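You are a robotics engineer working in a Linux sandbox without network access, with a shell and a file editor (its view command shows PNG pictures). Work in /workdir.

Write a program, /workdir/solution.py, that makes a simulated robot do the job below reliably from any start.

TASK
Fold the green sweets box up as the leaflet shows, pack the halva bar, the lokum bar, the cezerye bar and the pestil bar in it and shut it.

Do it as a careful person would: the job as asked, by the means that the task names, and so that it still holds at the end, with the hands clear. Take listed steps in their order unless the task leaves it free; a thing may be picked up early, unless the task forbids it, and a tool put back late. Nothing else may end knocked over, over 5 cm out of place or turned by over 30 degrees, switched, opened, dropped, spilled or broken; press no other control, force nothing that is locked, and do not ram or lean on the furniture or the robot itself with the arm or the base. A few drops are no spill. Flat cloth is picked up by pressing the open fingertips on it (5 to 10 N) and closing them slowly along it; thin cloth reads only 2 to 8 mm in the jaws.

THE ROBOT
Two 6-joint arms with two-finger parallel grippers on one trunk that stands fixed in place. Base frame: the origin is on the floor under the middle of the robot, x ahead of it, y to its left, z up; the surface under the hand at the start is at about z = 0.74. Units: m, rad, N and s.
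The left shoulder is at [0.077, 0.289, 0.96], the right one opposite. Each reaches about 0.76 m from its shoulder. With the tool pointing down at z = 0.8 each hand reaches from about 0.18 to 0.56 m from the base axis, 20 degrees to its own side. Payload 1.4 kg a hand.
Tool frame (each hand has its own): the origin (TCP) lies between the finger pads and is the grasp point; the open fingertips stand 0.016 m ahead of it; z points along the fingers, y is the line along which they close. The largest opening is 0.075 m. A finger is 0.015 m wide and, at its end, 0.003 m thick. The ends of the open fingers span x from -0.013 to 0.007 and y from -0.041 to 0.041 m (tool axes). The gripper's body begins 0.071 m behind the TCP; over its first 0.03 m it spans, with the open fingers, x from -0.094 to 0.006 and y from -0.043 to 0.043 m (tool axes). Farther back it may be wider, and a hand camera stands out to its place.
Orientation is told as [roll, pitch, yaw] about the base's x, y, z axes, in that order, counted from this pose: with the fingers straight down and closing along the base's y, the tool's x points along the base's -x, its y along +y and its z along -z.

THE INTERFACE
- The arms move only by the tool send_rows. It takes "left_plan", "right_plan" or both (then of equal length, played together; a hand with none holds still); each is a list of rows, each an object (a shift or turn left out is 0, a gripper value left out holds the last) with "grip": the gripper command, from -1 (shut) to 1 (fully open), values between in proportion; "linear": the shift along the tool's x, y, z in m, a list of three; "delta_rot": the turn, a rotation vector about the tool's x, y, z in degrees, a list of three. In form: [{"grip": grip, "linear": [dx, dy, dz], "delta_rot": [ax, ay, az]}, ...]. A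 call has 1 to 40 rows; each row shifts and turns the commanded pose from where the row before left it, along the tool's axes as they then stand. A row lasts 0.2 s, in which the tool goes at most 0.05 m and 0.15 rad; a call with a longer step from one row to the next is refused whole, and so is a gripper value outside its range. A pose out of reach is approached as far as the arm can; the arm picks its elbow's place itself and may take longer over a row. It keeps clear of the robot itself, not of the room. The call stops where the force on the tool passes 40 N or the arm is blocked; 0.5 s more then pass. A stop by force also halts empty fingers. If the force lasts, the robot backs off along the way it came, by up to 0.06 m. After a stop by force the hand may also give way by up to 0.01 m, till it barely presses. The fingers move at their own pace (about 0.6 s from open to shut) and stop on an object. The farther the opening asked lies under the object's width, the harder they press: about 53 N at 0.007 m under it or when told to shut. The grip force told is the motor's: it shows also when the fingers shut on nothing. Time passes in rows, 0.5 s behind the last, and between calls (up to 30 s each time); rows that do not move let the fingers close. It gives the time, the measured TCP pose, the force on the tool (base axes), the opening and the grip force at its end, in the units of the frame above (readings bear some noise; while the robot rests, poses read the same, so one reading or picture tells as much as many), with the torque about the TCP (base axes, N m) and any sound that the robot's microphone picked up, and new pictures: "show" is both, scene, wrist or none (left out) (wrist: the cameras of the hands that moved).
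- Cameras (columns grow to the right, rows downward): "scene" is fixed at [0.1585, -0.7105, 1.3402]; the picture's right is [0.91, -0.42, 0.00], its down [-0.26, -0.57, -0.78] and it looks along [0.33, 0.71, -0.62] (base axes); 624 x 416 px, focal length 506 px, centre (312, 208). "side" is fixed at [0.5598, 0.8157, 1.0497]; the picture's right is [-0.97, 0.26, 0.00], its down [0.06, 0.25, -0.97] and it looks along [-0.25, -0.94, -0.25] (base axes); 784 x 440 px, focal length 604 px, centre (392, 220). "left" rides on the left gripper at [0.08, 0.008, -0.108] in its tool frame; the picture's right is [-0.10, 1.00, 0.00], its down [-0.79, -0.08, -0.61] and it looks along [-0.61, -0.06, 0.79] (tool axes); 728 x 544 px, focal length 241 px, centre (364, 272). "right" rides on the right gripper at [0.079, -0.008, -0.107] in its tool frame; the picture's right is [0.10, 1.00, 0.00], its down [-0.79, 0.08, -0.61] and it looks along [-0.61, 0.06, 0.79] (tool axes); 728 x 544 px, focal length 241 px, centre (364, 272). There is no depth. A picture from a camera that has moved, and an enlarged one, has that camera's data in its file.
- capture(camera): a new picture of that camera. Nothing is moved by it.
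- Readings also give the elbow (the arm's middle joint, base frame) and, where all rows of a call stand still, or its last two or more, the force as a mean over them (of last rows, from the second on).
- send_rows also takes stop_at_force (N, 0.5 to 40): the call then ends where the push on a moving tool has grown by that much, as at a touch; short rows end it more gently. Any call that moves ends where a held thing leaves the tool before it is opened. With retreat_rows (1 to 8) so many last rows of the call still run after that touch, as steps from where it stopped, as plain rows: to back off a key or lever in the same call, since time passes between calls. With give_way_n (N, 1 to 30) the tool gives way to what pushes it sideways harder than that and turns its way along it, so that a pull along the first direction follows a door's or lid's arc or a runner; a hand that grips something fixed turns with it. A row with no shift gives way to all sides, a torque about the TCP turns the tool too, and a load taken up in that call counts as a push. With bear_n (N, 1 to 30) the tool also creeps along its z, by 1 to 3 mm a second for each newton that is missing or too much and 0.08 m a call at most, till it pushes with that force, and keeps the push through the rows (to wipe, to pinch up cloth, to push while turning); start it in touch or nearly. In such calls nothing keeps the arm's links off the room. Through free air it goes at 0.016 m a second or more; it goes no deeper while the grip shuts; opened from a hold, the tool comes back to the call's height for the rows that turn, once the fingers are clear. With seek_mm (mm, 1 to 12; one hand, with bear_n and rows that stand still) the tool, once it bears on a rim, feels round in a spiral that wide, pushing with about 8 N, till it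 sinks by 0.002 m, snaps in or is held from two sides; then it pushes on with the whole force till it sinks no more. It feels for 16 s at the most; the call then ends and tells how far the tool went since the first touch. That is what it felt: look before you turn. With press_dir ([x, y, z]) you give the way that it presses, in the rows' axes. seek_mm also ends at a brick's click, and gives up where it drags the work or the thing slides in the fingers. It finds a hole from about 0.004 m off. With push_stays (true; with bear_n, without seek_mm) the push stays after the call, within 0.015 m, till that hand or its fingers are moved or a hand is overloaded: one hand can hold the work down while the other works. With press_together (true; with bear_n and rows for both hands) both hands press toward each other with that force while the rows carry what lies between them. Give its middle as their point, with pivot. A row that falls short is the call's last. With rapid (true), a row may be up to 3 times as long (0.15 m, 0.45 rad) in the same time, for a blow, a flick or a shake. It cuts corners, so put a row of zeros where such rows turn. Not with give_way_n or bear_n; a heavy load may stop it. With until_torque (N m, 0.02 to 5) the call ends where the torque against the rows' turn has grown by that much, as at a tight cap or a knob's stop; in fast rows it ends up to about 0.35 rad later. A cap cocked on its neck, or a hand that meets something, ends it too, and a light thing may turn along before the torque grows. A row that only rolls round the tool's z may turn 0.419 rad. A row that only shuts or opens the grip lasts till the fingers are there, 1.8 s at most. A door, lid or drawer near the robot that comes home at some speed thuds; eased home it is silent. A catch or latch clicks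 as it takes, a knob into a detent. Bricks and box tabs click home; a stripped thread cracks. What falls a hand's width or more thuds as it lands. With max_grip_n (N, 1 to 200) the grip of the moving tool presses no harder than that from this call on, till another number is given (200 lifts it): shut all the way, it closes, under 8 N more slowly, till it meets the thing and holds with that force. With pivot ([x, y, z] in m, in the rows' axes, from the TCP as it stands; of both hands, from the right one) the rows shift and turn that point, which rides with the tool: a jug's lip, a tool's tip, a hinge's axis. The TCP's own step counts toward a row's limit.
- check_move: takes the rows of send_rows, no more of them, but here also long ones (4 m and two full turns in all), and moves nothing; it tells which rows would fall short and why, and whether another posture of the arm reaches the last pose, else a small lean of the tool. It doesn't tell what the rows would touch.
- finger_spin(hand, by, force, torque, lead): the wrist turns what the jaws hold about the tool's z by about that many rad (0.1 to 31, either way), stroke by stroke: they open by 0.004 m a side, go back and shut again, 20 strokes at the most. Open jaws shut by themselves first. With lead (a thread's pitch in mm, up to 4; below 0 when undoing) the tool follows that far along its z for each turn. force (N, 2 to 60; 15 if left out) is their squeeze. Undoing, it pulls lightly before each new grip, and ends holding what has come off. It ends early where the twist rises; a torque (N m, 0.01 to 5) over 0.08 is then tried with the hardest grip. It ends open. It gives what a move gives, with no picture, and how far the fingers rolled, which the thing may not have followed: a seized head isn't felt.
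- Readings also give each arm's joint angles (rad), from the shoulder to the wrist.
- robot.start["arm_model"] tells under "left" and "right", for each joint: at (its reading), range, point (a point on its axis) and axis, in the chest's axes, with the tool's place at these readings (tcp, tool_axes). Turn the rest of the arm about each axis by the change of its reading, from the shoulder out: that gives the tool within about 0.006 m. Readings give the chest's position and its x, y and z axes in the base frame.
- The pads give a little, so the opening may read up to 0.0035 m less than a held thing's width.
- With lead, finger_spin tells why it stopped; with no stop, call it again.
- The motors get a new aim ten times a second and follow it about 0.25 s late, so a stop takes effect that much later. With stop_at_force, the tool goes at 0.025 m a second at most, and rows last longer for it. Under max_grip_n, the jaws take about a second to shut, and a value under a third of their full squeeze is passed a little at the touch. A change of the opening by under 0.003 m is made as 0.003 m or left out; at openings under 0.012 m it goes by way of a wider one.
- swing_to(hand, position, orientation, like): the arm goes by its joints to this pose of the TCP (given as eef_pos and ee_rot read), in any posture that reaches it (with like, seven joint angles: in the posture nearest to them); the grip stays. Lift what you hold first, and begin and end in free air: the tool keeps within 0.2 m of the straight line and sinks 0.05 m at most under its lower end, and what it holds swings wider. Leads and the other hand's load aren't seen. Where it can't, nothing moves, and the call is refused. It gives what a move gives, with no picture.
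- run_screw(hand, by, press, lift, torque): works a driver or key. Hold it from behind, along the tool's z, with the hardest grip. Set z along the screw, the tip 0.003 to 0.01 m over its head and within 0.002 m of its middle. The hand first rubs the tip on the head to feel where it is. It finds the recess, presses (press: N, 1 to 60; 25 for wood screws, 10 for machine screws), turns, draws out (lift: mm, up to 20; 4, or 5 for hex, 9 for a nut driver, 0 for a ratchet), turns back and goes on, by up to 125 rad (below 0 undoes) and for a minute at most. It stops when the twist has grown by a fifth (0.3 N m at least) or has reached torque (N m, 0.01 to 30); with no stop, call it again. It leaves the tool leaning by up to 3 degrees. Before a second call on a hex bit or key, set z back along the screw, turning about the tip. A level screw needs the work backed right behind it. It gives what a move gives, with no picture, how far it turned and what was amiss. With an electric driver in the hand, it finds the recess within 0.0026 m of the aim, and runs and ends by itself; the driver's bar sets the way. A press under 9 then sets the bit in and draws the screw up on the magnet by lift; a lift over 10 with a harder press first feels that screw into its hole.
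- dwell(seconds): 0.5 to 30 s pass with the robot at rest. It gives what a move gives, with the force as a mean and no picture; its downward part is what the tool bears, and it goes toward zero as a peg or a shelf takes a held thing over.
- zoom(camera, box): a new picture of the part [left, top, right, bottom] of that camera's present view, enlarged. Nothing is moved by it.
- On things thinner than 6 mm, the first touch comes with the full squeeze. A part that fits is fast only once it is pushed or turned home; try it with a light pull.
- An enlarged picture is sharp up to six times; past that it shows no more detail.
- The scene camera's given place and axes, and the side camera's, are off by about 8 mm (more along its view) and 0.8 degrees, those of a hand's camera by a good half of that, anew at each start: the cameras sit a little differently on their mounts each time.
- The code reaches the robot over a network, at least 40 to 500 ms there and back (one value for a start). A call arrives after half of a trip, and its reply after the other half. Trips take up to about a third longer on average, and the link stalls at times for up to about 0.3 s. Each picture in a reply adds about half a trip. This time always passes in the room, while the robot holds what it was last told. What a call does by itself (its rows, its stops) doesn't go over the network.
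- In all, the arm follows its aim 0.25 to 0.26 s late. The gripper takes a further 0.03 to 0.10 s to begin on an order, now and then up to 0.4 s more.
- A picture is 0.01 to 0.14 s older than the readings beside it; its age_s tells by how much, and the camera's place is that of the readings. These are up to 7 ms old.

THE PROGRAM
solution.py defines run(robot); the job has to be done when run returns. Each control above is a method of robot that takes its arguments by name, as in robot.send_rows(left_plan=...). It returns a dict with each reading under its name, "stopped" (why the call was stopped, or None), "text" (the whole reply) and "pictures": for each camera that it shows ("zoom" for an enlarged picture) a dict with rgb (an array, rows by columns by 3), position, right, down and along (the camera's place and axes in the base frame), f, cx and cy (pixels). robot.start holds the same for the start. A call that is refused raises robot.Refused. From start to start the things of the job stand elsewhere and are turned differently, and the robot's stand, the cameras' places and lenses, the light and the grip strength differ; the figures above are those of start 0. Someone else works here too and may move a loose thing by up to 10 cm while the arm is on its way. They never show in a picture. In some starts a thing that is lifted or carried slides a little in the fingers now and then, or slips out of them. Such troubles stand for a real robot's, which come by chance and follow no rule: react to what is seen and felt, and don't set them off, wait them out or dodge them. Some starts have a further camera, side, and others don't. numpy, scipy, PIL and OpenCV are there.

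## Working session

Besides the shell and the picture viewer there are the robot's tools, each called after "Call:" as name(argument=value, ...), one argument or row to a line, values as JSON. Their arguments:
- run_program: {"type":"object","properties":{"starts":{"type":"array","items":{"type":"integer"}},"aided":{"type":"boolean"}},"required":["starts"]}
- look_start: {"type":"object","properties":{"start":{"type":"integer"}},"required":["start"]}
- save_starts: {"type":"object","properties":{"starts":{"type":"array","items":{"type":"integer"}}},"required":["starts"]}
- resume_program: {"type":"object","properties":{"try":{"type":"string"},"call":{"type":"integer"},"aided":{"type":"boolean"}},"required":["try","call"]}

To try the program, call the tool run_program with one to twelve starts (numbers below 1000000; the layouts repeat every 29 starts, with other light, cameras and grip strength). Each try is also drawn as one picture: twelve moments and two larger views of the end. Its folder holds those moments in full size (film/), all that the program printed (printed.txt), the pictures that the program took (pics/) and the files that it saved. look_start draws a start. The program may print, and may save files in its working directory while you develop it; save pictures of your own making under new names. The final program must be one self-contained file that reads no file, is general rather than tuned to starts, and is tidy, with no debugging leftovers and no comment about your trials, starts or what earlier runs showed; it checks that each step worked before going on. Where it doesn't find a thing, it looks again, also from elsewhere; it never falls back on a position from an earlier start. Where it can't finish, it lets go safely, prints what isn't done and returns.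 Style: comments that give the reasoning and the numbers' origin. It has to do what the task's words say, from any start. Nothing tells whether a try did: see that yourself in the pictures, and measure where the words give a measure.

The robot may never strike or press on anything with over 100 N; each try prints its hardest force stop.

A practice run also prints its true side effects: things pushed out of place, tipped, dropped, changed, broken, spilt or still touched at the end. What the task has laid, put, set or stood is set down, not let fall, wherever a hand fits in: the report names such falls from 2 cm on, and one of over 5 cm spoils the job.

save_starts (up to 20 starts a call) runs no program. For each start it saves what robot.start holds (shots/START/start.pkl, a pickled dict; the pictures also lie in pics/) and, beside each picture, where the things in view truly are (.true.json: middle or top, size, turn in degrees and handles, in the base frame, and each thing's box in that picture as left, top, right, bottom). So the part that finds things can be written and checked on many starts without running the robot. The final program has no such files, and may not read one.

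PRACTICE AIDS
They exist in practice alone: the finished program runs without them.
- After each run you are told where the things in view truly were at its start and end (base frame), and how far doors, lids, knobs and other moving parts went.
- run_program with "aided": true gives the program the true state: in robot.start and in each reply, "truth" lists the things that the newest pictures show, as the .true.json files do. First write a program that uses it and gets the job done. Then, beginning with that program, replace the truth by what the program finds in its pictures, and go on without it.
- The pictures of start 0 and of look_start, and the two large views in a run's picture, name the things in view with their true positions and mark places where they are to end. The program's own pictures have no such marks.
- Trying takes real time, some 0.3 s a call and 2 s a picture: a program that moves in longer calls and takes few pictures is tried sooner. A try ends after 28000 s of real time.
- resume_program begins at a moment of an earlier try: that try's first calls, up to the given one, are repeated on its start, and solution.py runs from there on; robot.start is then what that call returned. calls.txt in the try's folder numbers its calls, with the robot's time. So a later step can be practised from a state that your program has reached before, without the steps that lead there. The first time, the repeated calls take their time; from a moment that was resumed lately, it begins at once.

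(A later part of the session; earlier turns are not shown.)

```bash
cd /workdir; ls; wc dev/*.py | tail -80; cat dev/job.py
```

```text
dev
dev_old1
dev_old_0100
dev_old_0101
dev_old_0103
dev_old_0130
dev_old_0240
dev_old_0410
dev_old_0525
dev_old_0800
dev_old_2235
dev_old_2237
final_a.py
geo.py
pics
runs
shots
solution.py
start0
tmp_v1.png
tmp_v2.png
tmp_v3.png
    12     47    747 dev/e37.py
    12     35    848 dev/e38.py
     9     66    728 dev/e39.py
    22     62   1122 dev/e4.py
     3     10    212 dev/e40.py
     4     20    241 dev/e41.py
     3     19    229 dev/e42.py
    10     26    461 dev/e43.py
    24    181   1619 dev/e44.py
    17     77    983 dev/e45.py
    24     79   1407 dev/e46.py
     8     25    702 dev/e47.py
    14     68    958 dev/e48.py
    21     98   1254 dev/e49.py
    14     27    836 dev/e5.py
    20     80    968 dev/e50.py
     6     13    230 dev/e51.py
     8     22    327 dev/e52.py
    17     57    902 dev/e53.py
     5     27    302 dev/e54.py
    10     32    361 dev/e55.py
    31     93   1294 dev/e56.py
    22     71    893 dev/e57.py
     9     26    416 dev/e58.py
    11     31    528 dev/e59.py
    18     39   1067 dev/e6.py
     9     25    394 dev/e60.py
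    12     33    440 dev/e61.py
    19     59    822 dev/e62.py
    13     23    383 dev/e63.py
     8     23    345 dev/e64.py
    26     46   1542 dev/e7.py
    38     68   2180 dev/e8.py
    35     97   2133 dev/e9.py
    41    362   2509 dev/eye.py
    10     20    456 dev/f1.py
    18     48   1053 dev/f2.py
    13     49   1117 dev/f3.py
     9     32    573 dev/f4.py
     9     30    691 dev/f5.py
    39    120   2017 dev/feas.py
   580   5706  37835 dev/fold.py
     7     18    216 dev/full.py
   553   3973  28047 dev/job.py
   116   1083   7266 dev/kin.py
    14     73    887 dev/lay.py
    33    128   2066 dev/lk.py
   204   1701  11966 dev/model.py
    14     63    669 dev/mont.py
    53    209   3624 dev/off.py
    52    376   2629 dev/oldfit.py
    22     54   1086 dev/outl.py
   246   1711  12124 dev/plan.py
    24     58   1067 dev/rect.py
    15     53    595 dev/res.py
    28     95   1206 dev/sab.py
    25    140   1810 dev/sc.py
    30    169   2264 dev/sc2.py
    21    116   1537 dev/sc3.py
   244   2162  15200 dev/see.py
    23    143   1658 dev/st.py
     6     42    507 dev/sum.py
    14     42    767 dev/t1.py
    18     48    992 dev/t10.py
    15     46    952 dev/t11.py
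    19     72   1369 dev/t12.py
    16     29    917 dev/t2.py
    12     25    620 dev/t3.py
    44    135   2223 dev/t4.py
    11     20    524 dev/t5.py
    28     78   1628 dev/t6.py
    20     52   1138 dev/t7.py
    19     67   1340 dev/t8.py
    24     60   1203 dev/t9.py
    17     75    953 dev/tk.py
    13    103   1037 dev/tr.py
    12     80    875 dev/tr2.py
    15     68    773 dev/tv.py
    85    329   4942 dev/x.py
  4377  26853 252393 total

# ---------------------------------------------------------------- doing a stroke
def observe(W, *tries):
    """Look with all cameras after a stroke. `tries` are the crease angles that it may have left, the likeliest first."""
    W.free.update(*tries)
    W.loosen(0.004, 1.5, [7 if any(n in t for t in tries) else 2 for n in HINGES])
    views = look(W, W.cameras, tries or ({},))
    note('  now', mm(W.box.pos[:2], 0), round(W.box.yaw), ' '.join(f'{k} {v:.0f}' for k, v in W.box.ang.items() if abs(v) > 2))
    return views

def approach(W, stroke, spots=(), may_slide=True, **options):
    """Bring the hands to a stroke, look once more and go up to the card. Gives the hand, the variant and its steps."""
    h, i = get_ready(W, stroke, spots, may_slide)
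    look_again(W, h)
    steps = stroke.steps(W.box, i)
    move(W, h, steps[:2], **options)
    settle(W, h, steps[1])
    return h, i, steps

def back_off(W, h):
    """Leave whatever the fingers touch: let it go, then up and back along them."""
    hand = W.hands[h]
    here = hand.key()
    if hand.load is NO_LOAD and hand.width > 0.002:
        here.opening = min(hand.width + 0.012, OPEN)
    else:
        here.opening = hand.opening
    for key in here.off(0), here.off(0.012 * UP), here.off(0.03 * UP - 0.02 * here.R[:, 2]):
        move(W, h, [key])

def perform(W, stroke, spots=(), may_slide=True, **options):
    """Do a stroke, or as much of it as will go. Gives the last step that was reached."""
    h, _, steps = approach(W, stroke, spots, may_slide, **options)
    hand, part = W.hands[h], []
    for key, after in zip(steps[2:-2], steps[3:]):
        part.append(key)
        if key.least or after is steps[-2] or (key.into is None) != (after.into is None):
            if not (move if key.into is None else partial(drive, snaps=True))(W, h, part, **options) or hand.width < key.least:
                note('BAIL', mm(hand.width))
                p, R = hand.true()
                back_off(W, h)
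                return min(part, key=lambda k: np.linalg.norm(k.p - p) + 0.1 * np.linalg.norm(k.R - R))
            part = []
    if not move(W, h, steps[-2:], **options):
        back_off(W, h)
    return steps[-1]

# ---------------------------------------------------------------- folding
def floor_spots(xs, ys):
    return [(x, y, 1.5) for y in ys for x in xs]
# Where the other hand may hold the box down.
MIDDLE = floor_spots((0, 35, -35), (0,)) + floor_spots((0,), (30, -30)) + floor_spots((60, -60), (20, -20))
REAR = floor_spots((0, 35, -35), (40, 55, 20))
LID = floor_spots((0, 30, -30), (150, 170, 130))
WINGS = floor_spots((0, 30, -30), (185, 165))
RIM = [(x, -65, 46.4) for x in (0, 30, -30, 60, -60)]

# For each panel that starts flat on the table: points of its cut edge to lift it by, and the bearing of that edge.
EDGES = {'inner': ([(x, -159.9) for x in (0, 15, -15)], -90), 'flap': ([(x, 271) for x in (0, 30, -30, 55, -55)], 90)}
# For each panel that is folded by pushing: where to push, how far, where to hold, and the forces that carry and crush it.
BENDS = {'flap': ([(x, 262) for x in (0, 30, -30, 55, -55)], 130, LID, 4, 0)}
for t, s in SIDES:
    EDGES['side' + t] = [(s * 141.5, y) for y in (0, 25, -25, 45, -45)], 90 - 90 * s
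    EDGES['wing' + t] = [(s * 129.1, y) for y in (185, 170, 200)], 90 - 90 * s
    BENDS['side' + t] = [(s * 131, 0)], 143, floor_spots((0, -s * 30, s * 25, -s * 60), (0, 12, -12)), 4, 24
    BENDS['wing' + t] = [(s * 120, y) for y in (185, 170, 200)], 160, WINGS, 4, 0
    BENDS['fear' + t] = [(s * 113, -110)], 158, MIDDLE, 0, 0
    BENDS['bear' + t] = [(s * 113, 105)], 158, MIDDLE, 0, 0

def lies_flat(W, name):
    """Whether a panel's edge is too low for a fingertip to get under it. One that won't come higher is tried all the same."""
    stubborn = W.tries[name + ' edge'] >= 2 * (W.tries['front' if name == 'inner' else name] + 1)
    return name in EDGES and W.box.local(W.box.at(*EDGES[name][0][0], 0, name))[2] < (5.5 if stubborn else 7.2)

def scoop(W, name):
    """Lift the edge of a panel that lies flat, so that a fingertip can get under it."""
    # The front's cut edge is two creases away from the finger that presses, and these share the bend.
    shares, rise = ({'top': 0.55, 'inner': 0.45}, 64) if name == 'inner' else ({name: 1}, 52)
    perform(W, scoop_stroke(W.box, shares, name, *EDGES[name], rise), max_grip_n=16)
    observe(W, *[{n: W.box.ang[n] + share * kept for n, share in shares.items()} for kept in (17, 0, 8, 28)])

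def bend_stroke(box, name):
    spots, peak, _, carry, crush = BENDS[name]
    there = [*np.linspace(box.ang[name], peak, int((peak - box.ang[name]) / 8) + 2), peak, peak]
    back = np.linspace(peak, keeps(peak) - 3, 4)[1:]
    return push_stroke(box, name, spots, *([{name: a} for a in part] for part in (there, back)), carry, crush)

def bend(W, name):
    """Fold a panel far past the right angle, so that it is near that when it has sprung back."""
    before, kept = W.box.ang[name], keeps(BENDS[name][1]) + 3 * (BENDS[name][4] > 0)
    perform(W, bend_stroke(W.box, name), BENDS[name][2])
    def state(a):
        # A side that is crushed flat has its ears bent back by the panels that lie beside it.
        ears = [n for n in EARS if PANELS[n]['parent'] == name and W.box.ang[n] < 20]
        return {name: a, **{n: min(W.box.ang[n], np.interp(a, (79, 87), (0, -33))) for n in ears}}
    observe(W, *map(state, [kept, *np.arange(kept - 6, min(before, kept - 6) - 12, -13)]))

def straighten(W, name):
    """A crease keeps some degrees of the way it was last moved, so a side that was pushed outward is pinched upright once more."""
    perform(W, slide_stroke(W.box, np.zeros((1, 3)), name), max_grip_n=10)
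    observe(W, {name: W.box.ang[name] + 4})

def raise_front(W):
    """Push the front wall upright by the inner wall, whose creases give a little meanwhile."""
    start = np.array([W.box.ang[n] for n in ROLL])
    def state(a):
        give = np.interp(a - start[0], (0, 12, 40, 92), (0, 11, 25, 36))
        return dict(zip(ROLL, (a, start[1] + 0.55 * give, start[2] + 0.45 * give)))
    there = [state(a) for a in (*np.linspace(start[0], max(24, start[0]), 7), *np.linspace(max(24, start[0]), 94, 11)[1:], 94)]
    back = [state(80), state(65), state(50), dict(zip(ROLL, (45, start[1] + 5, start[2])))]
    perform(W, push_stroke(W.box, 'inner', [(x, -134) for x in (0, 20, -20)], there, back, 4.0, touching=ROLL), MIDDLE)
    observe(W, *[dict(zip(ROLL, (front, max(start[1], top), max(start[2], inner)))) for front in (38, 24, 10) for top, inner in ((38, 0), (14, 30))])

def curl(W):
    """Where the front wall has given way instead of the inner one, that is pushed over again, nearer to its edge."""
    start = [W.box.ang[n] for n in ROLL]
    there = [*np.linspace(start, (86, 14, 30), 7), *np.linspace((86, 14, 30), (90, 24, 64), 7)[1:], (90, 24, 64)]
    back = (80, 15, 45), (62, 10, 36), (45, 8, 32)
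    perform(W, push_stroke(W.box, 'inner', [(x, -148) for x in (0, 20, -20)], *([dict(zip(ROLL, a)) for a in part] for part in (there, back)), touching=ROLL), REAR)
    observe(W, *[dict(zip(ROLL, a)) for a in ((48, 10, 34), (48, 35, 8), start)])

LOCKED = {'front': 89.3, 'top': 90.5, 'inner': 89, 'side+': 89.5, 'side-': 89.5, 'fear+': 90, 'fear-': 90}
SPRUNG = [dict(zip(ROLL, a)) for a in ((52, 25, 62), (52, 56, 50), (52, 55, 30), (46, 38, 15), (42, 33, 4))]
def roll(W):
    """Roll the inner wall over the front ears and press it down until its tabs click."""
    stroke, before = roll_stroke(W.box), W.clicks
    h, i, _ = approach(W, stroke, REAR, max_grip_n=25)
    parts, caught = stroke.parts(W.box, i), False
    W.pin({'fear+': 89, 'fear-': 89})
    def do(*names):
        for name in names:
            for key in parts[name]:
                move(W, h, [key])
            note('  ', name, mm(W.hands[h].width))
    if drive(W, h, parts['push']):
        do('pinch')
        caught = W.hands[h].width > 0.005
    if not caught:
        back_off(W, h)
    elif W.hands[h].width > 0.0135:
        # The double wall is only 10 mm thick.
        do('unbend', 'leave')
    else:
        do('lean', 'press')
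        # A hard pinch drags the tabs farther, a light one lets them sink sooner.
        for grip in 22, 14, 18:
            if W.clicks == before:
                for key in parts['drag']:
                    key.grip = grip
                do('drag', 'press')
        do('rise', 'leave')
    note('CLICKS', W.clicks - before)
    observe(W, *([LOCKED] + SPRUNG if W.clicks > before else SPRUNG + [LOCKED]))

def seat(W):
    """Press once more on a double wall that is rolled but has not clicked at both ends."""
    perform(W, seat_stroke(W.box))
    observe(W, LOCKED, *SPRUNG)

# ---------------------------------------------------------------- packing
PLACES = (-60, -20, 20, 60)      # across the box: four bars of 32 mm leave 8 mm for each finger
ROW = 4                          # half-way between the tucked flap and the back ears

def free_places(W):
    """The places that are left when each packed bar has been given the one nearest to it."""
    places = list(PLACES)
    for x, _ in W.packed.values():
        places.remove(min(places, key=lambda place: abs(place - x)))
    return places

def sort_bar(W, name, bar):
    """A bar that is seen with both ends between the walls is packed; any other is still to be fetched."""
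    ends = W.box.local(bar[0] + np.outer((-1, 1), BAR[0] * bar[1][:, 0]))[:, :2]
    note('  laid', np.round(ends).tolist())
    # The floor reaches from the double wall at -58 mm to the back wall's crease at 67 mm.
    if np.all(np.abs(ends - (0, 6)) < (90, 65)):
        W.packed[name] = ends.mean(0)
    else:
        W.packed.pop(name, None)
        W.things[name] = bar

def seek(W, name):
    """Find a bar anew, from where the hands are or from above."""
    for place in None, (28, 0.3, 0.3), (0, 0.3, 0.3), (0, 0.27, 0.15):
        if place:
            overview(W, *place)
        find_bars(W, observe(W), [name])
        if name in W.things:
            return sort_bar(W, name, W.things.pop(name))
    raise Trouble(f'the {name} bar was not found')

def picks(W, name, bar):
    """For each hand the ease of all variants of taking a bar, and the jaws' opening for it."""
    # Wide jaws forgive more; narrow ones fit in where the bar lies close to something.
    for opening in 0.068, 0.044:
        pick = pick_stroke(W.box, name, bar, opening)
        pick.failed = W.tried
        limit = {h: np.zeros(len(pick.cost)) for h in HANDS}
        for worth, h, i in sum((pick.rate(W, h, W.box, most=400) for h in HANDS), []):
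            limit[h][i] = worth + pick.cost[i]
        if max(map(max, limit.values())) > 0.3:
            break
    return limit, opening

def rated(W, put, limit):
    """The worth of the best variant that suits both a pick and a put, with its hand and number."""
    put.limit = limit
    return pair(W, put, W.box, ())[:3]

def halfway(W, name, limit, put):
    """A put on a free part of the table from which a bar can be taken on to the box, and the worth of the harder move."""
    bar, best = W.things[name][0], (-9, None)
    others = [b for n, b in W.things.items() if n != name] + [block(W.box.at(0, 100), (0.13, 0.172, 0.05), W.box.R)]
    spots = bar + RNG.normal(0, 0.09, (400, 3)) * [1, 1, 0] + [0.7 * (0.38 - bar[0]), 0, 0]
    free = np.min([block_gap(spots, 0, b) for b in others], 0) > 0.07
    for spot in [p for p in spots[free] if cv2.pointPolygonTest(W.table, p[:2].tolist(), False) > 0][:25]:
        yaw = RNG.uniform(-90, 90)
        first = put_stroke(W.box, W.box.local(spot), yaw - W.box.yaw - 90)
        worth = rated(W, first, limit)[0]
        if worth > best[0]:
            worth = min(worth, rated(W, put, picks(W, name, block(spot, BAR, Rz(yaw)))[0])[0])
            best = max(best, (worth, first), key=lambda o: o[0])
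        if best[0] > 0.5:
            break
    return best

def pack(W, name):
    """Take a bar to a free place in the box, or to a place on the table from which that is easier."""
    if name not in W.things:
        seek(W, name)
    if name in W.packed:
        return
    limit, opening = picks(W, name, W.things[name])
< truncated lines 337-356 >
...the box away from a bar."""
    outline = W.box.frames()
    outline = outline[1][E_PANEL] + apply(outline[0][E_PANEL], E_POINT) - W.box.pos
    def gap(d):
        return min(block_gap(W.box.pos + [*d[:2], 0] + outline @ Rz(d[2]).T, 0, tall(W.things[name])).min(), 0.1) - 0.2 * np.hypot(*d[:2])
    for d in sorted(RNG.normal(0, 1, (60, 3)) * [0.04, 0.06, 20], key=gap, reverse=True):
        if slide_path(W, d) is not None and pair(W, slide_stroke(W.box, slide_path(W, d)), W.box, ())[0] > 0.4:
            return slide(W, d)

def carry(W, h, i, name, opening, put):
    """Pick a bar up and set it down by the stroke `put`; if there is no way to that, it goes back where it was."""
    hand, bar = W.hands[h], W.things[name]
    top = pick_stroke(W.box, name, bar, opening).steps(W.box, i)[0]
    travel(W, h, (top.p, top.R), opening)
    # The bar is taken as the hand's own camera sees it, and only if it is still there.
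    seen, match = find_bar(name, snap(W, [h]), bar[0][:2], (0.05, 0.05), taken_by(W, name))
    turn = (np.degrees(lg(seen[1] @ bar[1].T)[2]) + 90) % 180 - 90
    note('  near', mm(seen[0] - bar[0], 0), round(turn), round(float(match), 2))
    if match < 0.42 or np.linalg.norm(seen[0] - bar[0]) > 0.03 or abs(turn) > 20:
        del W.things[name]
        if match > 0.6:
            sort_bar(W, name, seen)
        raise Trouble(f'the {name} bar has moved')
    pick = pick_stroke(W.box, name, block(seen[0], BAR, Rz(turn) @ bar[1]), opening).steps(W.box, i)
    for key in pick[1:3]:
        move(W, h, [key])
        settle(W, h, key)
    # Sweets keep a dent from about 7 N on.
    W.play({}, {h: 0.0}, rest=8, max_grip_n=6)
    note('  grip', mm(hand.width), W.last[h + '_grip_force'])
    del W.things[name]
    W.tried.append((h, top.R))
    def keep_hold(went=True):
        # A bar reads 32 mm across, or 19 mm if it has come to stand on its edge.
        if not (went and 0.014 < hand.width < 0.037):
            hand.load = NO_LOAD
            back_off(W, h)
            raise Trouble(f'the {name} bar is not in the jaws')
    keep_hold()
    # Slowly at first: a bar sets itself straight in the jaws as it leaves the table, and under a light grip they are slow to follow.
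    keep_hold(move(W, h, pick[4:5], step=0.0015) and move(W, h, pick[5:]))
    hand.load = np.c_[GRASP + np.outer(np.array([-0.03, 0, 0.03]) - BAR_ALONG[i], BAR_AXES[i][0]), [0.021] * 3]
    try:
        top = put.steps(W.box, i)[0]
        travel(W, h, (top.p, top.R), hand.width)
        look_again(W, h)
    except Trouble:
        keep_hold(not W.slipped)
        travel(W, h, (pick[-1].p, pick[-1].R), hand.width)
        set_down(W, h, pick[4], pick[3], pick[2:0:-1])
        raise
    note('  grip', mm(hand.width), W.last[h + '_grip_force'])
    steps = put.steps(W.box, i)
    keep_hold(move(W, h, steps[1:3]))
    settle(W, h, steps[2])
    keep_hold()
    set_down(W, h, steps[3], steps[4], steps[5:])

def set_down(W, h, above, down, away):
    """The jaws open only when the bar bears on the floor with 2 N."""
    move(W, h, [above])
    settle(W, h, above)
    move(W, h, [down.plus(-2 * UP)])
    W.hands[h].load = NO_LOAD
    W.play({}, {h: away[0].opening})
    move(W, h, away[1:])

def check_bar(W, name, near, x):
    """See where a bar has come to lie. At its place `x` in the box it is partly hidden, so a poorer match will do."""
    bar, match = find_bar(name, observe(W), near[:2], (0.06, 0.06), taken_by(W, name))
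    note('  match', round(float(match), 2))
    if match > (0.3 if x is not None and np.linalg.norm(W.box.local(bar[0])[:2] - (x, ROW)) < 24 else 0.42):
        sort_bar(W, name, bar)

def nudge(W, name):
    """Drag a bar away from the front wall, where the flap would land on it."""
    x, y = W.packed[name]
    perform(W, nudge_stroke(W.box, x, y, ROW), LID)
    W.packed[name] = np.array([x, ROW])
    check_bar(W, name, W.box.at(x, ROW), x)

# ---------------------------------------------------------------- shutting
def lift_lid(W):
    perform(W, lift_stroke(W.box, 78), RIM, max_grip_n=8)
    observe(W, *[{'back': back, 'lid': lid} for back, lid in ((19, 8), (29, 5), (10, 7), (0, 0))])

def raise_stroke(box):
    total = box.ang['back'] + box.ang['lid']
    there = [lid_over(box, t) for t in np.linspace(total, 135, int((135 - total) / 8) + 2)]
    back = [{'back': b, 'lid': l} for b, l in ((80, 38), (66, 30), (54, 22), (45, 16))]
    return push_stroke(box, 'lid', [(x, 220) for x in (0, 25, -25)], there, back, touching=('flap',))

def raise_lid(W):
    """Pushed over from behind, the lid stays steep enough for a finger to reach its middle."""
    perform(W, raise_stroke(W.box), RIM)
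    observe(W, *[{'back': back, 'lid': lid} for back, lid in ((47, 20), (47, 8), (35, 12), (24, 8), (14, 7))])

LAST_DEGREES = (146, 151, *TUCKING[3:], 170, 173, 176, 180)
def shut_stroke(box):
    total = box.ang['back'] + box.ang['lid']
    totals = [*np.linspace(total, 140, int(abs(140 - total) / 8) + 2), *LAST_DEGREES]
    stroke = push_stroke(box, 'lid', [(x, 168) for x in (0, 25, -25)], [lid_over(box, t) for t in totals], [])
    stroke.held, stroke.helper = stroke.held - len(LAST_DEGREES), tuck_stroke(box)
    return stroke

def tuck(W, h, lid, flap):
    """Hand h brings the lid down through the steps `lid` while the other one goes through `flap`."""
    hand, g = W.hands[h], other(h)
    def lid_against(total, force, most=7):
        # The finger on the lid takes the other's push, and presses enough for friction to carry that.
        key = lid[total].plus(-force * (W.box.R[:, 1] + 0.7 * UP))
        key.into = lid[total].into
        drive(W, h, [key], most, keep=True)
    drive(W, h, [lid[151], lid[155]])
    for key in flap[:2]:
        move(W, g, [key])
        settle(W, g, key)
    for total, key in zip(TUCKING, flap[2:]):
        move(W, g, [key])
        # A flap that has landed on the wall buckles from about 9 N.
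        lid_against(total, key.push[:3] @ W.box.R[:, 1], 5)
    W.loosen(0.008, 3)
    observe(W, *[{'back': 90, 'lid': l, 'flap': f} for l, f in ((76, 118), (74, 95), (74, 70), (62, 118), (45, 70))]); peek(W)
    if W.box.ang['flap'] < 98:
        # Going on would press the flap flat.
        move(W, g, flap[-4:])
        raise Trouble('the flap has missed the box')
    if np.linalg.norm(hand.extra) > 2.7:
        # The wings catch on the sides, and take about 8 N to get in; until then the flap has to be held.
        note('  caught', np.round(hand.extra, 1))
        lid_against(173, key.push[:3] @ W.box.R[:, 1], 11)
    note('  tucked lag', mm(W.box.R.T @ (lid[167].p + lid[167].R @ TIP - hand.tip()), 0), np.round(hand.push[:3], 1))
    for total, key in zip((170, 173, 176, 180), flap[-4:]):
        lid_against(total, 0)
        move(W, g, [key])

SHUT = {'back': 88, 'lid': 91, 'flap': 88}
def shut(W):
    """One hand pushes the lid over and down. The other holds the box at first, and then tucks the flap in."""
    stroke, was = shut_stroke(W.box), dict(W.box.ang)
    h, i, steps = approach(W, stroke, RIM)
    hand, g, n = W.hands[h], other(h), len(steps) - 2 - len(LAST_DEGREES)
    try:
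        if not drive(W, h, steps[2:n + 1]):
            raise Trouble('the lid got away')
        W.box = W.box.with_(steps[n].box.ang)
        let_go(W, g)
        for _, _, k in stroke.helper.rate(W, g, W.box, mate=sweep(W, h, steps[n:-5]))[:40:8]:
            first = stroke.helper.steps(W.box, k)[0]
            way = find_way(W, g, (first.p, first.R), 0.0)
            if way is not None:
                break
        else:
            raise Trouble('no way to the flap')
        note('TUCK', k)
        follow_way(W, g, way, 0.0)
        W.loosen(0.008, 3)
        observe(W, {'back': 90, 'lid': 54, 'flap': was['flap']}, {'back': 84, 'lid': 54})
        # The finger lies on the lid, so whatever gap the two seem to have is an error that stays.
        p, R = hand.true()
        gap = ((p + SHUT_EDGES @ R.T - W.box.at(0, 170, -1.5, 'lid')) @ normal(W.box, 'lid')).min()
        note('MISS', mm(gap))
        lid = dict(zip(LAST_DEGREES, stroke.steps(W.box, i)[n:]))
        for key in lid.values():
            key.p = key.p - np.clip(gap, -0.006, 0.006) * key.into
        tuck(W, h, lid, tuck_stroke(W.box).steps(W.box, k))
        down = hand.key().off(0, 0.0)
        move(W, h, [down.plus(-f * UP) for f in (3, 6, 6, 6, 3, 1)])
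        move(W, h, [down.off(z * UP) for z in (0.004, 0.008, 0.015, 0.035)])
        # The flap can't be seen in the box, but only there does it keep the lid from rising with the finger.
        W.loosen(0.008, 3)
        observe(W, SHUT, {'back': 90, 'lid': 58, 'flap': 50}, {'back': 88, 'lid': 44, 'flap': was['flap']}); peek(W)
        if W.box.ang['back'] + W.box.ang['lid'] < 160:
            raise Trouble('the lid does not stay shut')
        move(W, h, [down.off(0.07 * UP)])
    except Trouble as trouble:
        note('TROUBLE', trouble)
        let_go(W, g)
        # The finger gives way to the lid as it springs back.
        move(W, h, [key.off(0) for key in steps[n:n - 7:-1]])
        back_off(W, h)
    W.loosen(0.01, 4)
    observe(W, SHUT, *[{'back': b, 'lid': l, 'flap': f} for b, l, f in ((55, 54, was['flap']), (75, 58, 50), (52, 36, was['flap']), (88, 70, was['flap']), (47, 20, was['flap']))])

def rebend_flap(W):
    """A flap that has been pressed flat is too stiff to be tucked in."""
    was = [W.box.ang[n] for n in LID_CREASES]
    perform(W, rebend_stroke(W.box), max_grip_n=30)
    views = observe(W, *[dict(zip(LID_CREASES, a)) for a in ((24, 12, 72), (33, 18, 72), (14, 8, 72), (24, 12, 45), was)])
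    for name, (x, y) in list(W.packed.items()):
        note('  bar now', name, x, y, [(np.round(W.box.local(b[0])), round(float(m), 2)) for b, m in [find_bar(name, views, W.box.at(x, y)[:2], (0.03, 0.03), taken_by(W, name))]])

def press_lid(W):
    """A lid that has risen again is pressed down until its flap meets the floor."""
    there = [{'lid': a} for a in np.linspace(W.box.ang['lid'], 182 - W.box.ang['back'], 5)]
    perform(W, push_stroke(W.box, 'lid', [(x, 200) for x in (0, 30, -30)], there, there[-1:], crush=5, touching=NAMES))
    observe(W, {'back': SHUT['back'], 'lid': SHUT['lid']}, {})

# ---------------------------------------------------------------- the job
def next_step(W):
    """The first thing that is still to be done, in the leaflet's order: its name and how to do it. None at the end."""
    box, angle = W.box, W.box.ang
    def short(name, wanted):
        """A crease that won't keep its angle after two tries is left at a little less."""
        return angle[name] < wanted - 2 * max(W.tries[name] - 1, 0)
    def fold(name):
        return (name + ' edge', partial(scoop, W, name)) if lies_flat(W, name) else (name, partial(bend, W, name))
    def ease_of(name):
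        lifted = box.with_({name: max(angle[name], 14)})
        return pair(W, bend_stroke(lifted, name), lifted, MIDDLE)[0] + 0.3 * (not lies_flat(W, name))
    if min(angle['front'], (angle['top'] + angle['inner']) / 2) < 80:
        # Once its ears are in, a side can't be pushed past upright any more.
        sides = ['side' + t for t, _ in SIDES if short('side' + t, 81 if max(angle['fear' + t], angle['bear' + t]) < 40 else 60)]
        if sides:
            return fold(max(sides, key=ease_of) if len(sides) > 1 else sides[0])
        # An ear that stands out by more than 6 degrees jams the wall that has to rise past it.
        for name in EARS:
            if name in W.free and short(name, 84) or W.tries[name] == 0:
                return fold(name)
        for name in 'side+', 'side-':
            if angle[name] < 80 and W.tries[name + ' upright'] <= W.tries['roll'] // 2 + W.tries['curl']:
                return name + ' upright', partial(straighten, W, name)
        if lies_flat(W, 'inner'):
            return fold('inner')
        if short('front', 28):
            return 'front', partial(raise_front, W)
        # The inner wall rolls over, rather than the front wall in, only if its creases have been broken in.
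        return ('curl', partial(curl, W)) if angle['top'] + angle['inner'] < 32 and W.tries['curl'] < 2 else ('roll', partial(roll, W))
    if (W.clicks < 2 or angle['top'] < 81) and W.tries['seat'] < 2:
        return 'seat', partial(seat, W)
    W.pin(LOCKED)
    over = angle['back'] + angle['lid']
    if over < 12:
        for name, wanted in ('bear+', 85), ('bear-', 85), ('flap', 55), ('wing+', 85), ('wing-', 85):
            if short(name, wanted):
                return fold(name)
        for name in BARS:
            if name not in W.packed:
                return name, partial(pack, W, name)
            # The flap needs the floor up to -53 mm, and a bar's place is seen to about 5 mm.
            if W.packed[name][1] - 1000 * BAR[0] < -48 and W.tries[name + ' back'] < 3:
                return name + ' back', partial(nudge, W, name)
        return 'lift', partial(lift_lid, W)
    if over < 50:
        return 'raise', partial(raise_lid, W)
    if over < 160:
        # The flap is bent anew if it looks flattened, and after every other failure in any case.
        due = W.tries['shut'] - 2 * W.tries['flap again'] + (angle['flap'] < 60) + (angle['flap'] < 45) >= 2
        return ('flap again', partial(rebend_flap, W)) if due else ('shut', partial(shut, W))
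    W.pin({'flap': 268 - over})
    return ('press', partial(press_lid, W)) if over < (177 if W.tries['press'] < 2 else 173) else None

def clear_hands(W):
    """Take both hands off the box and back; one that is hemmed in waits for the other."""
    waiting = list(HANDS)
    for h in HANDS:
        let_go(W, h)
    for turn in range(4):
        for h in waiting[:]:
            try:
                if turn > 1:
                    back_off(W, h)
                park(W, h, slope=6 if turn < 3 else 2)
                waiting.remove(h)
            except Trouble:
                pass

MOST_TRIES = 9
def work(W):
    """Do step after step until the pictures show the job done."""
    step, tried = next_step(W), defaultdict(list)
    while step:
        name, action = step
        if W.tries[name] == MOST_TRIES:
            raise Trouble(f'the step "{name}" has failed again and again')
        W.tried = tried[name]
        W.tries[name] += 1
        begun(W, name)
        try:
            action()
        except Trouble as trouble:
            note('TROUBLE', trouble)
            clear_hands(W)
            W.loosen(0.006, 2, 5)
            observe(W)
        step = next_step(W)

def left_to_do(W):
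    folded = min(W.box.ang[n] for n in ROLL) > 75
    return ['fold the box'] * (not folded) + [f'pack the {name} bar' for name in BARS if name not in W.packed] + ['shut the lid']

def run(robot):
    W = World(robot)
    try:
        survey(W)
        work(W)
        print('The box is folded, packed and shut.')
    except (Trouble, robot.Refused) as trouble:
        print(f'Stopped: {trouble}. Not done: {", ".join(left_to_do(W))}.')
    finally:
        clear_hands(W)
```

```bash
cd /workdir; sed -n 250,282p dev/job.py; cat dev/see.py
```

```text
    check_bar(W, name, W.hands[h].tip(), x)

def make_room(W, name):
    """Slide the box away from a bar."""
    outline = W.box.frames()
    outline = outline[1][E_PANEL] + apply(outline[0][E_PANEL], E_POINT) - W.box.pos
    def gap(d):
        return min(block_gap(W.box.pos + [*d[:2], 0] + outline @ Rz(d[2]).T, 0, tall(W.things[name])).min(), 0.1) - 0.2 * np.hypot(*d[:2])
    for d in sorted(RNG.normal(0, 1, (60, 3)) * [0.04, 0.06, 20], key=gap, reverse=True):
        if slide_path(W, d) is not None and pair(W, slide_stroke(W.box, slide_path(W, d)), W.box, ())[0] > 0.4:
            return slide(W, d)

def carry(W, h, i, name, opening, put):
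    """Pick a bar up and set it down by the stroke `put`; if there is no way to that, it goes back where it was."""
    hand, bar = W.hands[h], W.things[name]
    top = pick_stroke(W.box, name, bar, opening).steps(W.box, i)[0]
    travel(W, h, (top.p, top.R), opening)
    # The bar is taken as the hand's own camera sees it, and only if it is still there.
    seen, match = find_bar(name, snap(W, [h]), bar[0][:2], (0.05, 0.05), taken_by(W, name))
    turn = (np.degrees(lg(seen[1] @ bar[1].T)[2]) + 90) % 180 - 90
    note('  near', mm(seen[0] - bar[0], 0), round(turn), round(float(match), 2))
    if match < 0.42 or np.linalg.norm(seen[0] - bar[0]) > 0.03 or abs(turn) > 20:
        del W.things[name]
        if match > 0.6:
            sort_bar(W, name, seen)
        raise Trouble(f'the {name} bar has moved')
    pick = pick_stroke(W.box, name, block(seen[0], BAR, Rz(turn) @ bar[1]), opening).steps(W.box, i)
    for key in pick[1:3]:
        move(W, h, [key])
        settle(W, h, key)
    # Sweets keep a dent from about 7 N on.
    W.play({}, {h: 0.0}, rest=8, max_grip_n=6)
    note('  grip', mm(hand.width), W.last[h + '_grip_force'])

# ---------------------------------------------------------------- finding things
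def placed(points, poses):
    """Points (in a thing's axes, z from the table) at each of its poses x, y, yaw."""
    c, s = np.cos(np.radians(poses[:, 2:])), np.sin(np.radians(poses[:, 2:]))
    x, y, z = points.T
    return np.stack([poses[:, :1] + c * x - s * y, poses[:, 1:2] + s * x + c * y, TABLE + z + 0 * c], -1)

def search(score, middle, half, count):
    """The pose with the best score within a range, by sampling ever closer round the best few."""
    poses = middle + RNG.uniform(-1, 1, (count, 3)) * half
    spread = np.array(half) / count ** (1 / 3) * 2
    for keep in (30, 12, 6, 3, 2, 1):
        best = poses[np.argsort(-np.concatenate([score(poses[i:i + 2000]) for i in range(0, len(poses), 2000)]))[:keep]]
        poses = np.r_[best, np.repeat(best, 600 // keep, 0) + RNG.normal(0, 1, (600, 3)) * spread]
        spread = spread * 0.5
    return best[0], score(best)[0]

def sampled(view, image, P):
    """An image's values at points, and 0 where they are out of the picture."""
    uv = view.project(P)[0].astype(np.float32)
    return cv2.remap(image, uv[..., 0], uv[..., 1], cv2.INTER_LINEAR, borderValue=0)

def unhidden(view):
    """1 where the picture shows no arm."""
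    mask = np.ones(view.rgb.shape[:2], np.float32)
    centres, radii = view.balls
    uv, depth = view.project(centres)
    for c, d, r, far in zip(uv, depth, radii, np.linalg.norm(centres - view.pos, axis=1)):
        if d > r and far > r + 0.03:
            cv2.circle(mask, np.round(c).astype(int).tolist(), int(view.f * r * np.sqrt(far / d) / d) + 2, 0, -1)
    return mask

def find_box(box, views, half):
    """The box, folded as it is, moved within a range to where its silhouette lies nearest to that of the green in the pictures."""
    Rs, ts = frames = box.frames()
    rim = (ts[E_PANEL] + apply(Rs[E_PANEL], E_POINT + 0.002 * E_OUT))[::3]
    seen = []
    for v in views:
        green, shown = v.feat[..., 0] > 0.08, unhidden(v)
        far = sum(cv2.distanceTransform((~(m & (shown > 0))).astype(np.uint8), cv2.DIST_L2, 3) for m in (green, ~green))
        image = shown * (0.7 - np.minimum(far * np.linalg.norm(v.pos - box.pos) / v.f, 0.05) / 0.05)
        seen.append((v, image.astype(np.float32), (rim[first_hit(frames, v.pos, rim - v.pos)[1] < 0] - [*box.pos[:2], TABLE]) @ box.R))
    def score(poses):
        return np.mean([sampled(v, image, placed(points, poses)).mean(1) for v, image, points in seen], 0)
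    x, y, yaw = search(score, np.r_[box.pos[:2], box.yaw], half, 8000)[0]
    return Box([x, y, box.pos[2]], Rz(yaw), box.ang)

# Log red over green, log blue over green and log brightness, each less that of the table's wood.
COLOURS = {'wood': (0, 0, -0.15), 'green': (-0.65, 0.2, -0.6), 'grey': (-0.17, 0.3, -0.9), 'halva': (-0.18, 0.25, 0.3),
           'lokum': (0.18, 0.41, -0.05), 'cezerye': (0.3, -0.3, -0.15), 'pestil': (0.06, 0.64, -0.75)}
BARS = ('halva', 'lokum', 'cezerye', 'pestil')
BAR = np.array([0.0425, 0.016, 0.0095])     # half sizes

def colours(view):
    """For each colour, how much each pixel belongs to it (0 where an arm is in the way)."""
    r, g, b = np.log(cv2.GaussianBlur(view.rgb.astype(np.float32), (0, 0), 0.7) + 6).transpose(2, 0, 1)
    hue = np.dstack([r - g, b - g, g])
    wood = hue[(np.abs(hue[..., 0] - 0.27) < 0.17) & (np.abs(hue[..., 1] + 0.5) < 0.27)]
    hue -= np.median(wood, 0) if len(wood) > 2000 else np.float32([WOOD[0], WOOD[2], 4.9])
    far = np.array([np.square((hue - np.float32(c)) * np.float32([1, 1, 0.25])).sum(2) for c in COLOURS.values()])
    near = np.exp((far.min(0) - far) / 0.015)
    return dict(zip(COLOURS, near / near.sum(0) * unhidden(view)))

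def ring(a, b):
    """Points round a rectangle with these half sizes."""
    return np.array([(u * a, s * b) for s in (-1, 1) for u in np.linspace(-0.9, 0.9, 7)] + [(s * a, u * b) for s in (-1, 1) for u in (-0.7, -0.25, 0.25, 0.7)])

def level(points, z):
    return np.c_[points, np.full(len(points), z)]

def find_bar(name, views, middle=(0.42, 0.0), half=(0.36, 0.66), taken=()):
    """A bar's block and how well it matches (0 to 1): its colour just inside its outline, and table or card just outside."""
    images = []
    for v in views:
        c = v.colours = v.colours or colours(v)
        # Print and glare are as white as the halva's wrapper.
        own = c[name] + 0.5 * c['halva'] * (name != 'halva')
        images.append((own - c['wood'] - 0.5 * c['green'] - 0.3 * c['grey'], c['wood'] + c['green'] - own, c[name], sum(c.values())))
    def score(size, poses):
        points = np.concatenate([level(ring(*size[:2] + margin), z) for margin in (-0.002, 0.003) for z in (0.001, 2 * size[2])])
        P, total, shown = placed(points, poses), 0, 0
        for v, (own, ground, _, seen) in zip(views, images):
            a, b = np.split(P, 2, 1)
            # A point beside the bar is hidden by it at one of the two heights at most.
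            match = sampled(v, own, a).mean(1) + np.maximum(*np.split(sampled(v, ground, b), 2, 1)).mean(1)
            part = sampled(v, seen, P).mean(1)
            weight = part / np.linalg.norm(a[:, 0] - v.pos, axis=1) ** 2
            total, shown = total + weight * match / 2, shown + weight * part
        return total / (shown + 1.5) - sum(np.linalg.norm(poses[:, :2] - other[:2], axis=1) < 0.025 for other in taken)
    cells = np.stack(np.meshgrid(*[np.arange(m - h, m + h, 0.005) for m, h in zip(middle, half)], [TABLE + BAR[2]], indexing='ij'), -1)[:, :, 0]
    plan = sum(sampled(v, image[2], cells) for v, image in zip(views, images)) / (0.5 + sum(sampled(v, image[3], cells) for v, image in zip(views, images)))
    spots = cv2.GaussianBlur(plan, (0, 0), 2) - 2 * cv2.GaussianBlur(plan, (0, 0), 9)
    found = []
    for _ in range(5):
        i, j = np.unravel_index(spots.argmax(), spots.shape)
        spots[max(i - 6, 0):i + 7, max(j - 6, 0):j + 7] = -9
        found.append(search(partial(score, BAR), np.r_[cells[i, j, :2], 0], (0.03, 0.03, 90), 1500))
    if max(match for _, match in found) < 0.7:
        # A bar that has slipped may have come to stand on its edge; it is gripped at the same height then.
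        found += [search(partial(score, BAR[[0, 2, 1]]), pose, (0.02, 0.02, 30), 1500) for pose, _ in found]
    (x, y, yaw), match = max(found, key=lambda f: f[1])
    return block((x, y, TABLE + BAR[2]), BAR, Rz(yaw)), match

SHEET = np.array([0.21, 0.149, 0.004])      # the leaflet is an A3 sheet that leans back on its stand at 60 degrees
def find_leaflet(views):
    """The leaflet's block and how well it matches: white along its margin, and wood before its foot and beside its lower corners."""
    def on_sheet(points):
        return level(np.array(points), 0) @ Rx(60).T + [0, 0, 0.003]
    margin = on_sheet([(x, 0.005) for x in np.linspace(-0.2, 0.2, 11)] + [(s * 0.205, y) for s in (-1, 1) for y in np.linspace(0.01, 0.29, 12)])
    beside = np.r_[[(x, -0.008, 0) for x in np.linspace(-0.2, 0.2, 11)], on_sheet([(s * 0.218, y) for s in (-1, 1) for y in np.linspace(0.01, 0.15, 8)])]
    images = []
    for v in views:
        c = v.colours = v.colours or colours(v)
        white = cv2.GaussianBlur(c['halva'] + 0.7 * c['grey'] - c['wood'], (0, 0), 2)
        images.append((white, cv2.GaussianBlur(c['wood'] - 0.5 * c['halva'], (0, 0), 2)))
    def score(poses):
        return np.mean([sampled(v, white, placed(margin, poses)).mean(1) + sampled(v, wood, placed(beside, poses)).mean(1) for v, (white, wood) in zip(views, images)], 0) / 2
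    (x, y, yaw), match = search(score, (0.62, 0, -90), (0.25, 0.4, 40), 20000)
    R = Rz(yaw) @ Rx(60)
    return block([x, y, TABLE + 0.003] + SHEET[1] * R[:, 1], SHEET, R), match

def snap(W, cameras):
    return [W.place_view(c, W.robot.capture(camera=c)['pictures'][c]) for c in cameras]

def crease_match(box, views, names, values):
    """How well the panels that ride on a crease match the pictures, for each of the `values` of the named creases."""
    moving, every = RIDES[NAMES.index(names[0])] > 0, 3 if len(names) > 1 else 1
    Rs, ts = box.frames()
    others, variants = (Rs, ts - 9 * moving[:, None] * UP), [box.with_(dict(zip(names, v))).frames() for v in values]
    k = np.flatnonzero(np.isin(E_PANEL, [NAMES.index(n) for n in names]))[::every]
    Rs, ts = (np.array(a)[:, E_PANEL[k]] for a in zip(*variants))
    inside, total = ts + apply(Rs, E_POINT[k] - 0.005 * E_OUT[k]), np.zeros(len(values))
    for v in views:
        e = visible_edges(v, others, np.flatnonzero(moving[E_PANEL])[::every], variants)
        off, w = find_edges(v, e, 0.004)
        total += np.bincount(e['variant'], w * np.exp(-(off / e['scale'] / 0.003) ** 2) - 0.3, len(values))
        # Where no other panel is behind or before it, the panel itself has to show green.
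        ray = inside - v.pos
        alone = first_hit(others, v.pos, ray.reshape(-1, 3))[1].reshape(len(values), -1) < 0
        total += np.sum(alone * np.abs(np.sum(Rs[..., 2] * ray, -1)) / np.linalg.norm(ray, axis=-1) * sampled(v, v.green, inside), 1)
    return total * every

SIDES = (('+', 1), ('-', -1))
EARS = ('fear+', 'fear-', 'bear+', 'bear-')
ROLL = ('front', 'top', 'inner')
# The angles at which each crease, or pair of them, may be found; a crease comes before those that ride on it.
SCANS = [((n,), np.arange(-60 if n in EARS else 0, 108, 3)[:, None]) for n in ('side+', 'side-', *EARS)]
CURLS = [(a / 4, a) for a in range(0, 90, 6)] + [(a, a) for a in range(12, 92, 6)] + [(a, 0) for a in range(12, 62, 7)] + [(55, 20), (55, 35), (40, 75), (60, 90)]
SCANS += [(ROLL, np.array([(a, *curl) for a in range(0, 92, 5) for curl in CURLS])), (('back', 'lid'), np.transpose(grid(*[range(0, 97, 4)] * 2)))]
SCANS += [((n,), np.arange(0, 108, 3)[:, None]) for n in ('flap', 'wing+', 'wing-')]

def rescan(W, views, best):
    """A fit only finds a crease near its guess, so one whose panels match badly is tried at all angles."""
    for names, values in SCANS if len(views) == len(W.cameras) and best.share > 0.25 else ():
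        moving = RIDES[NAMES.index(names[0])] > 0
        if W.free.issuperset(names) and best.good[moving].sum() < 0.7 * best.seen[moving].sum() + 5:
            values = np.r_[[[best.fitted.ang[n] for n in names]], values]
            match = np.concatenate([crease_match(best.fitted, best.views, names, part) for part in np.array_split(values, len(values) // 200 + 1)])
            found = values[match.argmax()]
            if match.max() > match[0] + 7 and np.abs(np.cumsum(found - values[0])).max() > 5:
                again = W.trial(views, [best.box.with_(dict(zip(names, found)))], WIDE if best.moved else FINE, best.moved)
                note('  SCAN', names, np.round(values[0]), found, round(match.max() - match[0]), round(again.score - best.score))
                best = again if again.score > best.score + 8 else best
    return best

def look(W, cameras, tries=({},)):
    """Update the state from new pictures; `tries` lists crease angles that the box may have. Gives the views."""
    views, guesses = snap(W, cameras), [W.box.with_(t) for t in tries]
    while True:
        first = W.trial(views, guesses)
        best = rescan(W, views, first)
        if best.share < 0.7:
            # The box may have been moved; a fit at another place has to be clearly better.
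            places = [find_box(g, views, (0.13, 0.13, 45)) for g in (first.box, guesses[-1])[:len(guesses)]]
            place = max((W.trial(views, [p], WIDE, 0.02) for p in places), key=lambda t: t.score).box
            moved = rescan(W, views, W.trial(views, [Box(place.pos, place.R, g.ang) for g in guesses] + [first.box], WIDE, 0.02))
            best = moved if moved.score > best.score + 0.08 * best.seen.sum() + 10 else best
            note('  SEARCH', 'moved' if best is moved else 'same', round(best.share, 2), round(moved.share, 2))
        if len(views) == len(W.cameras) or best.share > 0.45 and np.linalg.norm(best.box.pos + best.step[:3] - W.box.pos) < 0.015:
            break
        views += snap(W, [c for c in W.cameras if c not in cameras])
    if best.share < 0.3:
        raise Trouble('the box is not where it was')
    W.accept(best, views)
    looked(W, views, best)
    return views

def taken_by(W, name):
    """The places of the other bars."""
    return [W.things[n][0] for n in BARS if n != name and n in W.things] + [W.box.at(*place) for n, place in W.packed.items() if n != name]

def find_bars(W, views, names):
    """The halva comes last, since glare on another bar looks like it."""
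    for name in names:
        W.things.pop(name, None)
    for name in sorted(names, key=lambda n: n == 'halva'):
        bar, match = find_bar(name, views, taken=taken_by(W, name))
        note('  bar', name, mm(bar[0][:2], 0), round(float(match), 2))
        if match > 0.42:
            W.things[name] = bar

def overview(W, lean, x=0.3, y=0.3):
    """Pictures from high over each side of the table, with the fingers pointing forward by `lean` so that they hide less of it."""
    for h, s in sorted(zip(HANDS, (1, -1)), key=lambda o: o[1] * W.hands[o[0]].tip()[1]):
        travel(W, h, (np.array([x + 0.002 * lean, s * y, 0.97]), leaning(lean, 180, 180)), OPEN)

def calibrate(W, matches):
    """Find each camera's place on its hand from the fingertips in its picture; this takes a plain ground behind them."""
    for h, hand in W.hands.items():
        if matches[h] < 0.5:
            eye, match = find_eye(hand, W.robot.zoom(camera=h, box=[250, 200, 480, 372])['pictures']['zoom'])
            note('  eye', h, mm(eye - hand.mount[0]), round(float(match), 2))
            if match > matches[h]:
                hand.eye, matches[h] = (eye, hand.eye[1]), match

def survey(W):
    """Find the flat blank, the leaflet and the bars."""
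    matches, W.box = dict.fromkeys(HANDS, 0.3), Box((0.38, 0, TABLE + CARD / 2), np.eye(3))
    calibrate(W, matches)
    for x, y in ((0.3, 0.3), (0.27, 0.2), (0.3, 0.42)):
        overview(W, 0, x, y)
        calibrate(W, matches)
        views = snap(W, W.cameras)
        guesses = [find_box(Box((0.38, 0, TABLE + CARD / 2), Rz(yaw)), views, (0.25, 0.35, 50)) for yaw in (0, 90, 180, 270)]
        best = W.trial(views, guesses, (0.06, 0.045, 0.03) + WIDE, 0.05)
        note('  blank', round(best.share, 2))
        if best.share < 0.55:
            continue
        W.accept(best, views)
        looked(W, views, best)
        overview(W, 28, x, y)
        views += look(W, HANDS)
        leaflet, match = find_leaflet(views)
        note('  leaflet', mm(leaflet[0][:2], 0), round(float(match), 2))
        find_bars(W, views, BARS)
        if match > 0.3 and len(W.things) >= len(BARS):
            W.things['leaflet'] = leaflet
            # The table reaches at least as far as what lies on it.
            points = [W.box.at(*1000 * p, 0, n) for n in NAMES for p in PANELS[n]['outline']] + [W.things[n][0] for n in BARS]
            points += [leaflet[0] + s * SHEET[0] * leaflet[1][:, 0] for s in (-1, 1)]
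            W.table = cv2.convexHull(np.float32(points)[:, :2].copy())
            return
    raise Trouble('the blank, the leaflet or a bar was not found')
```

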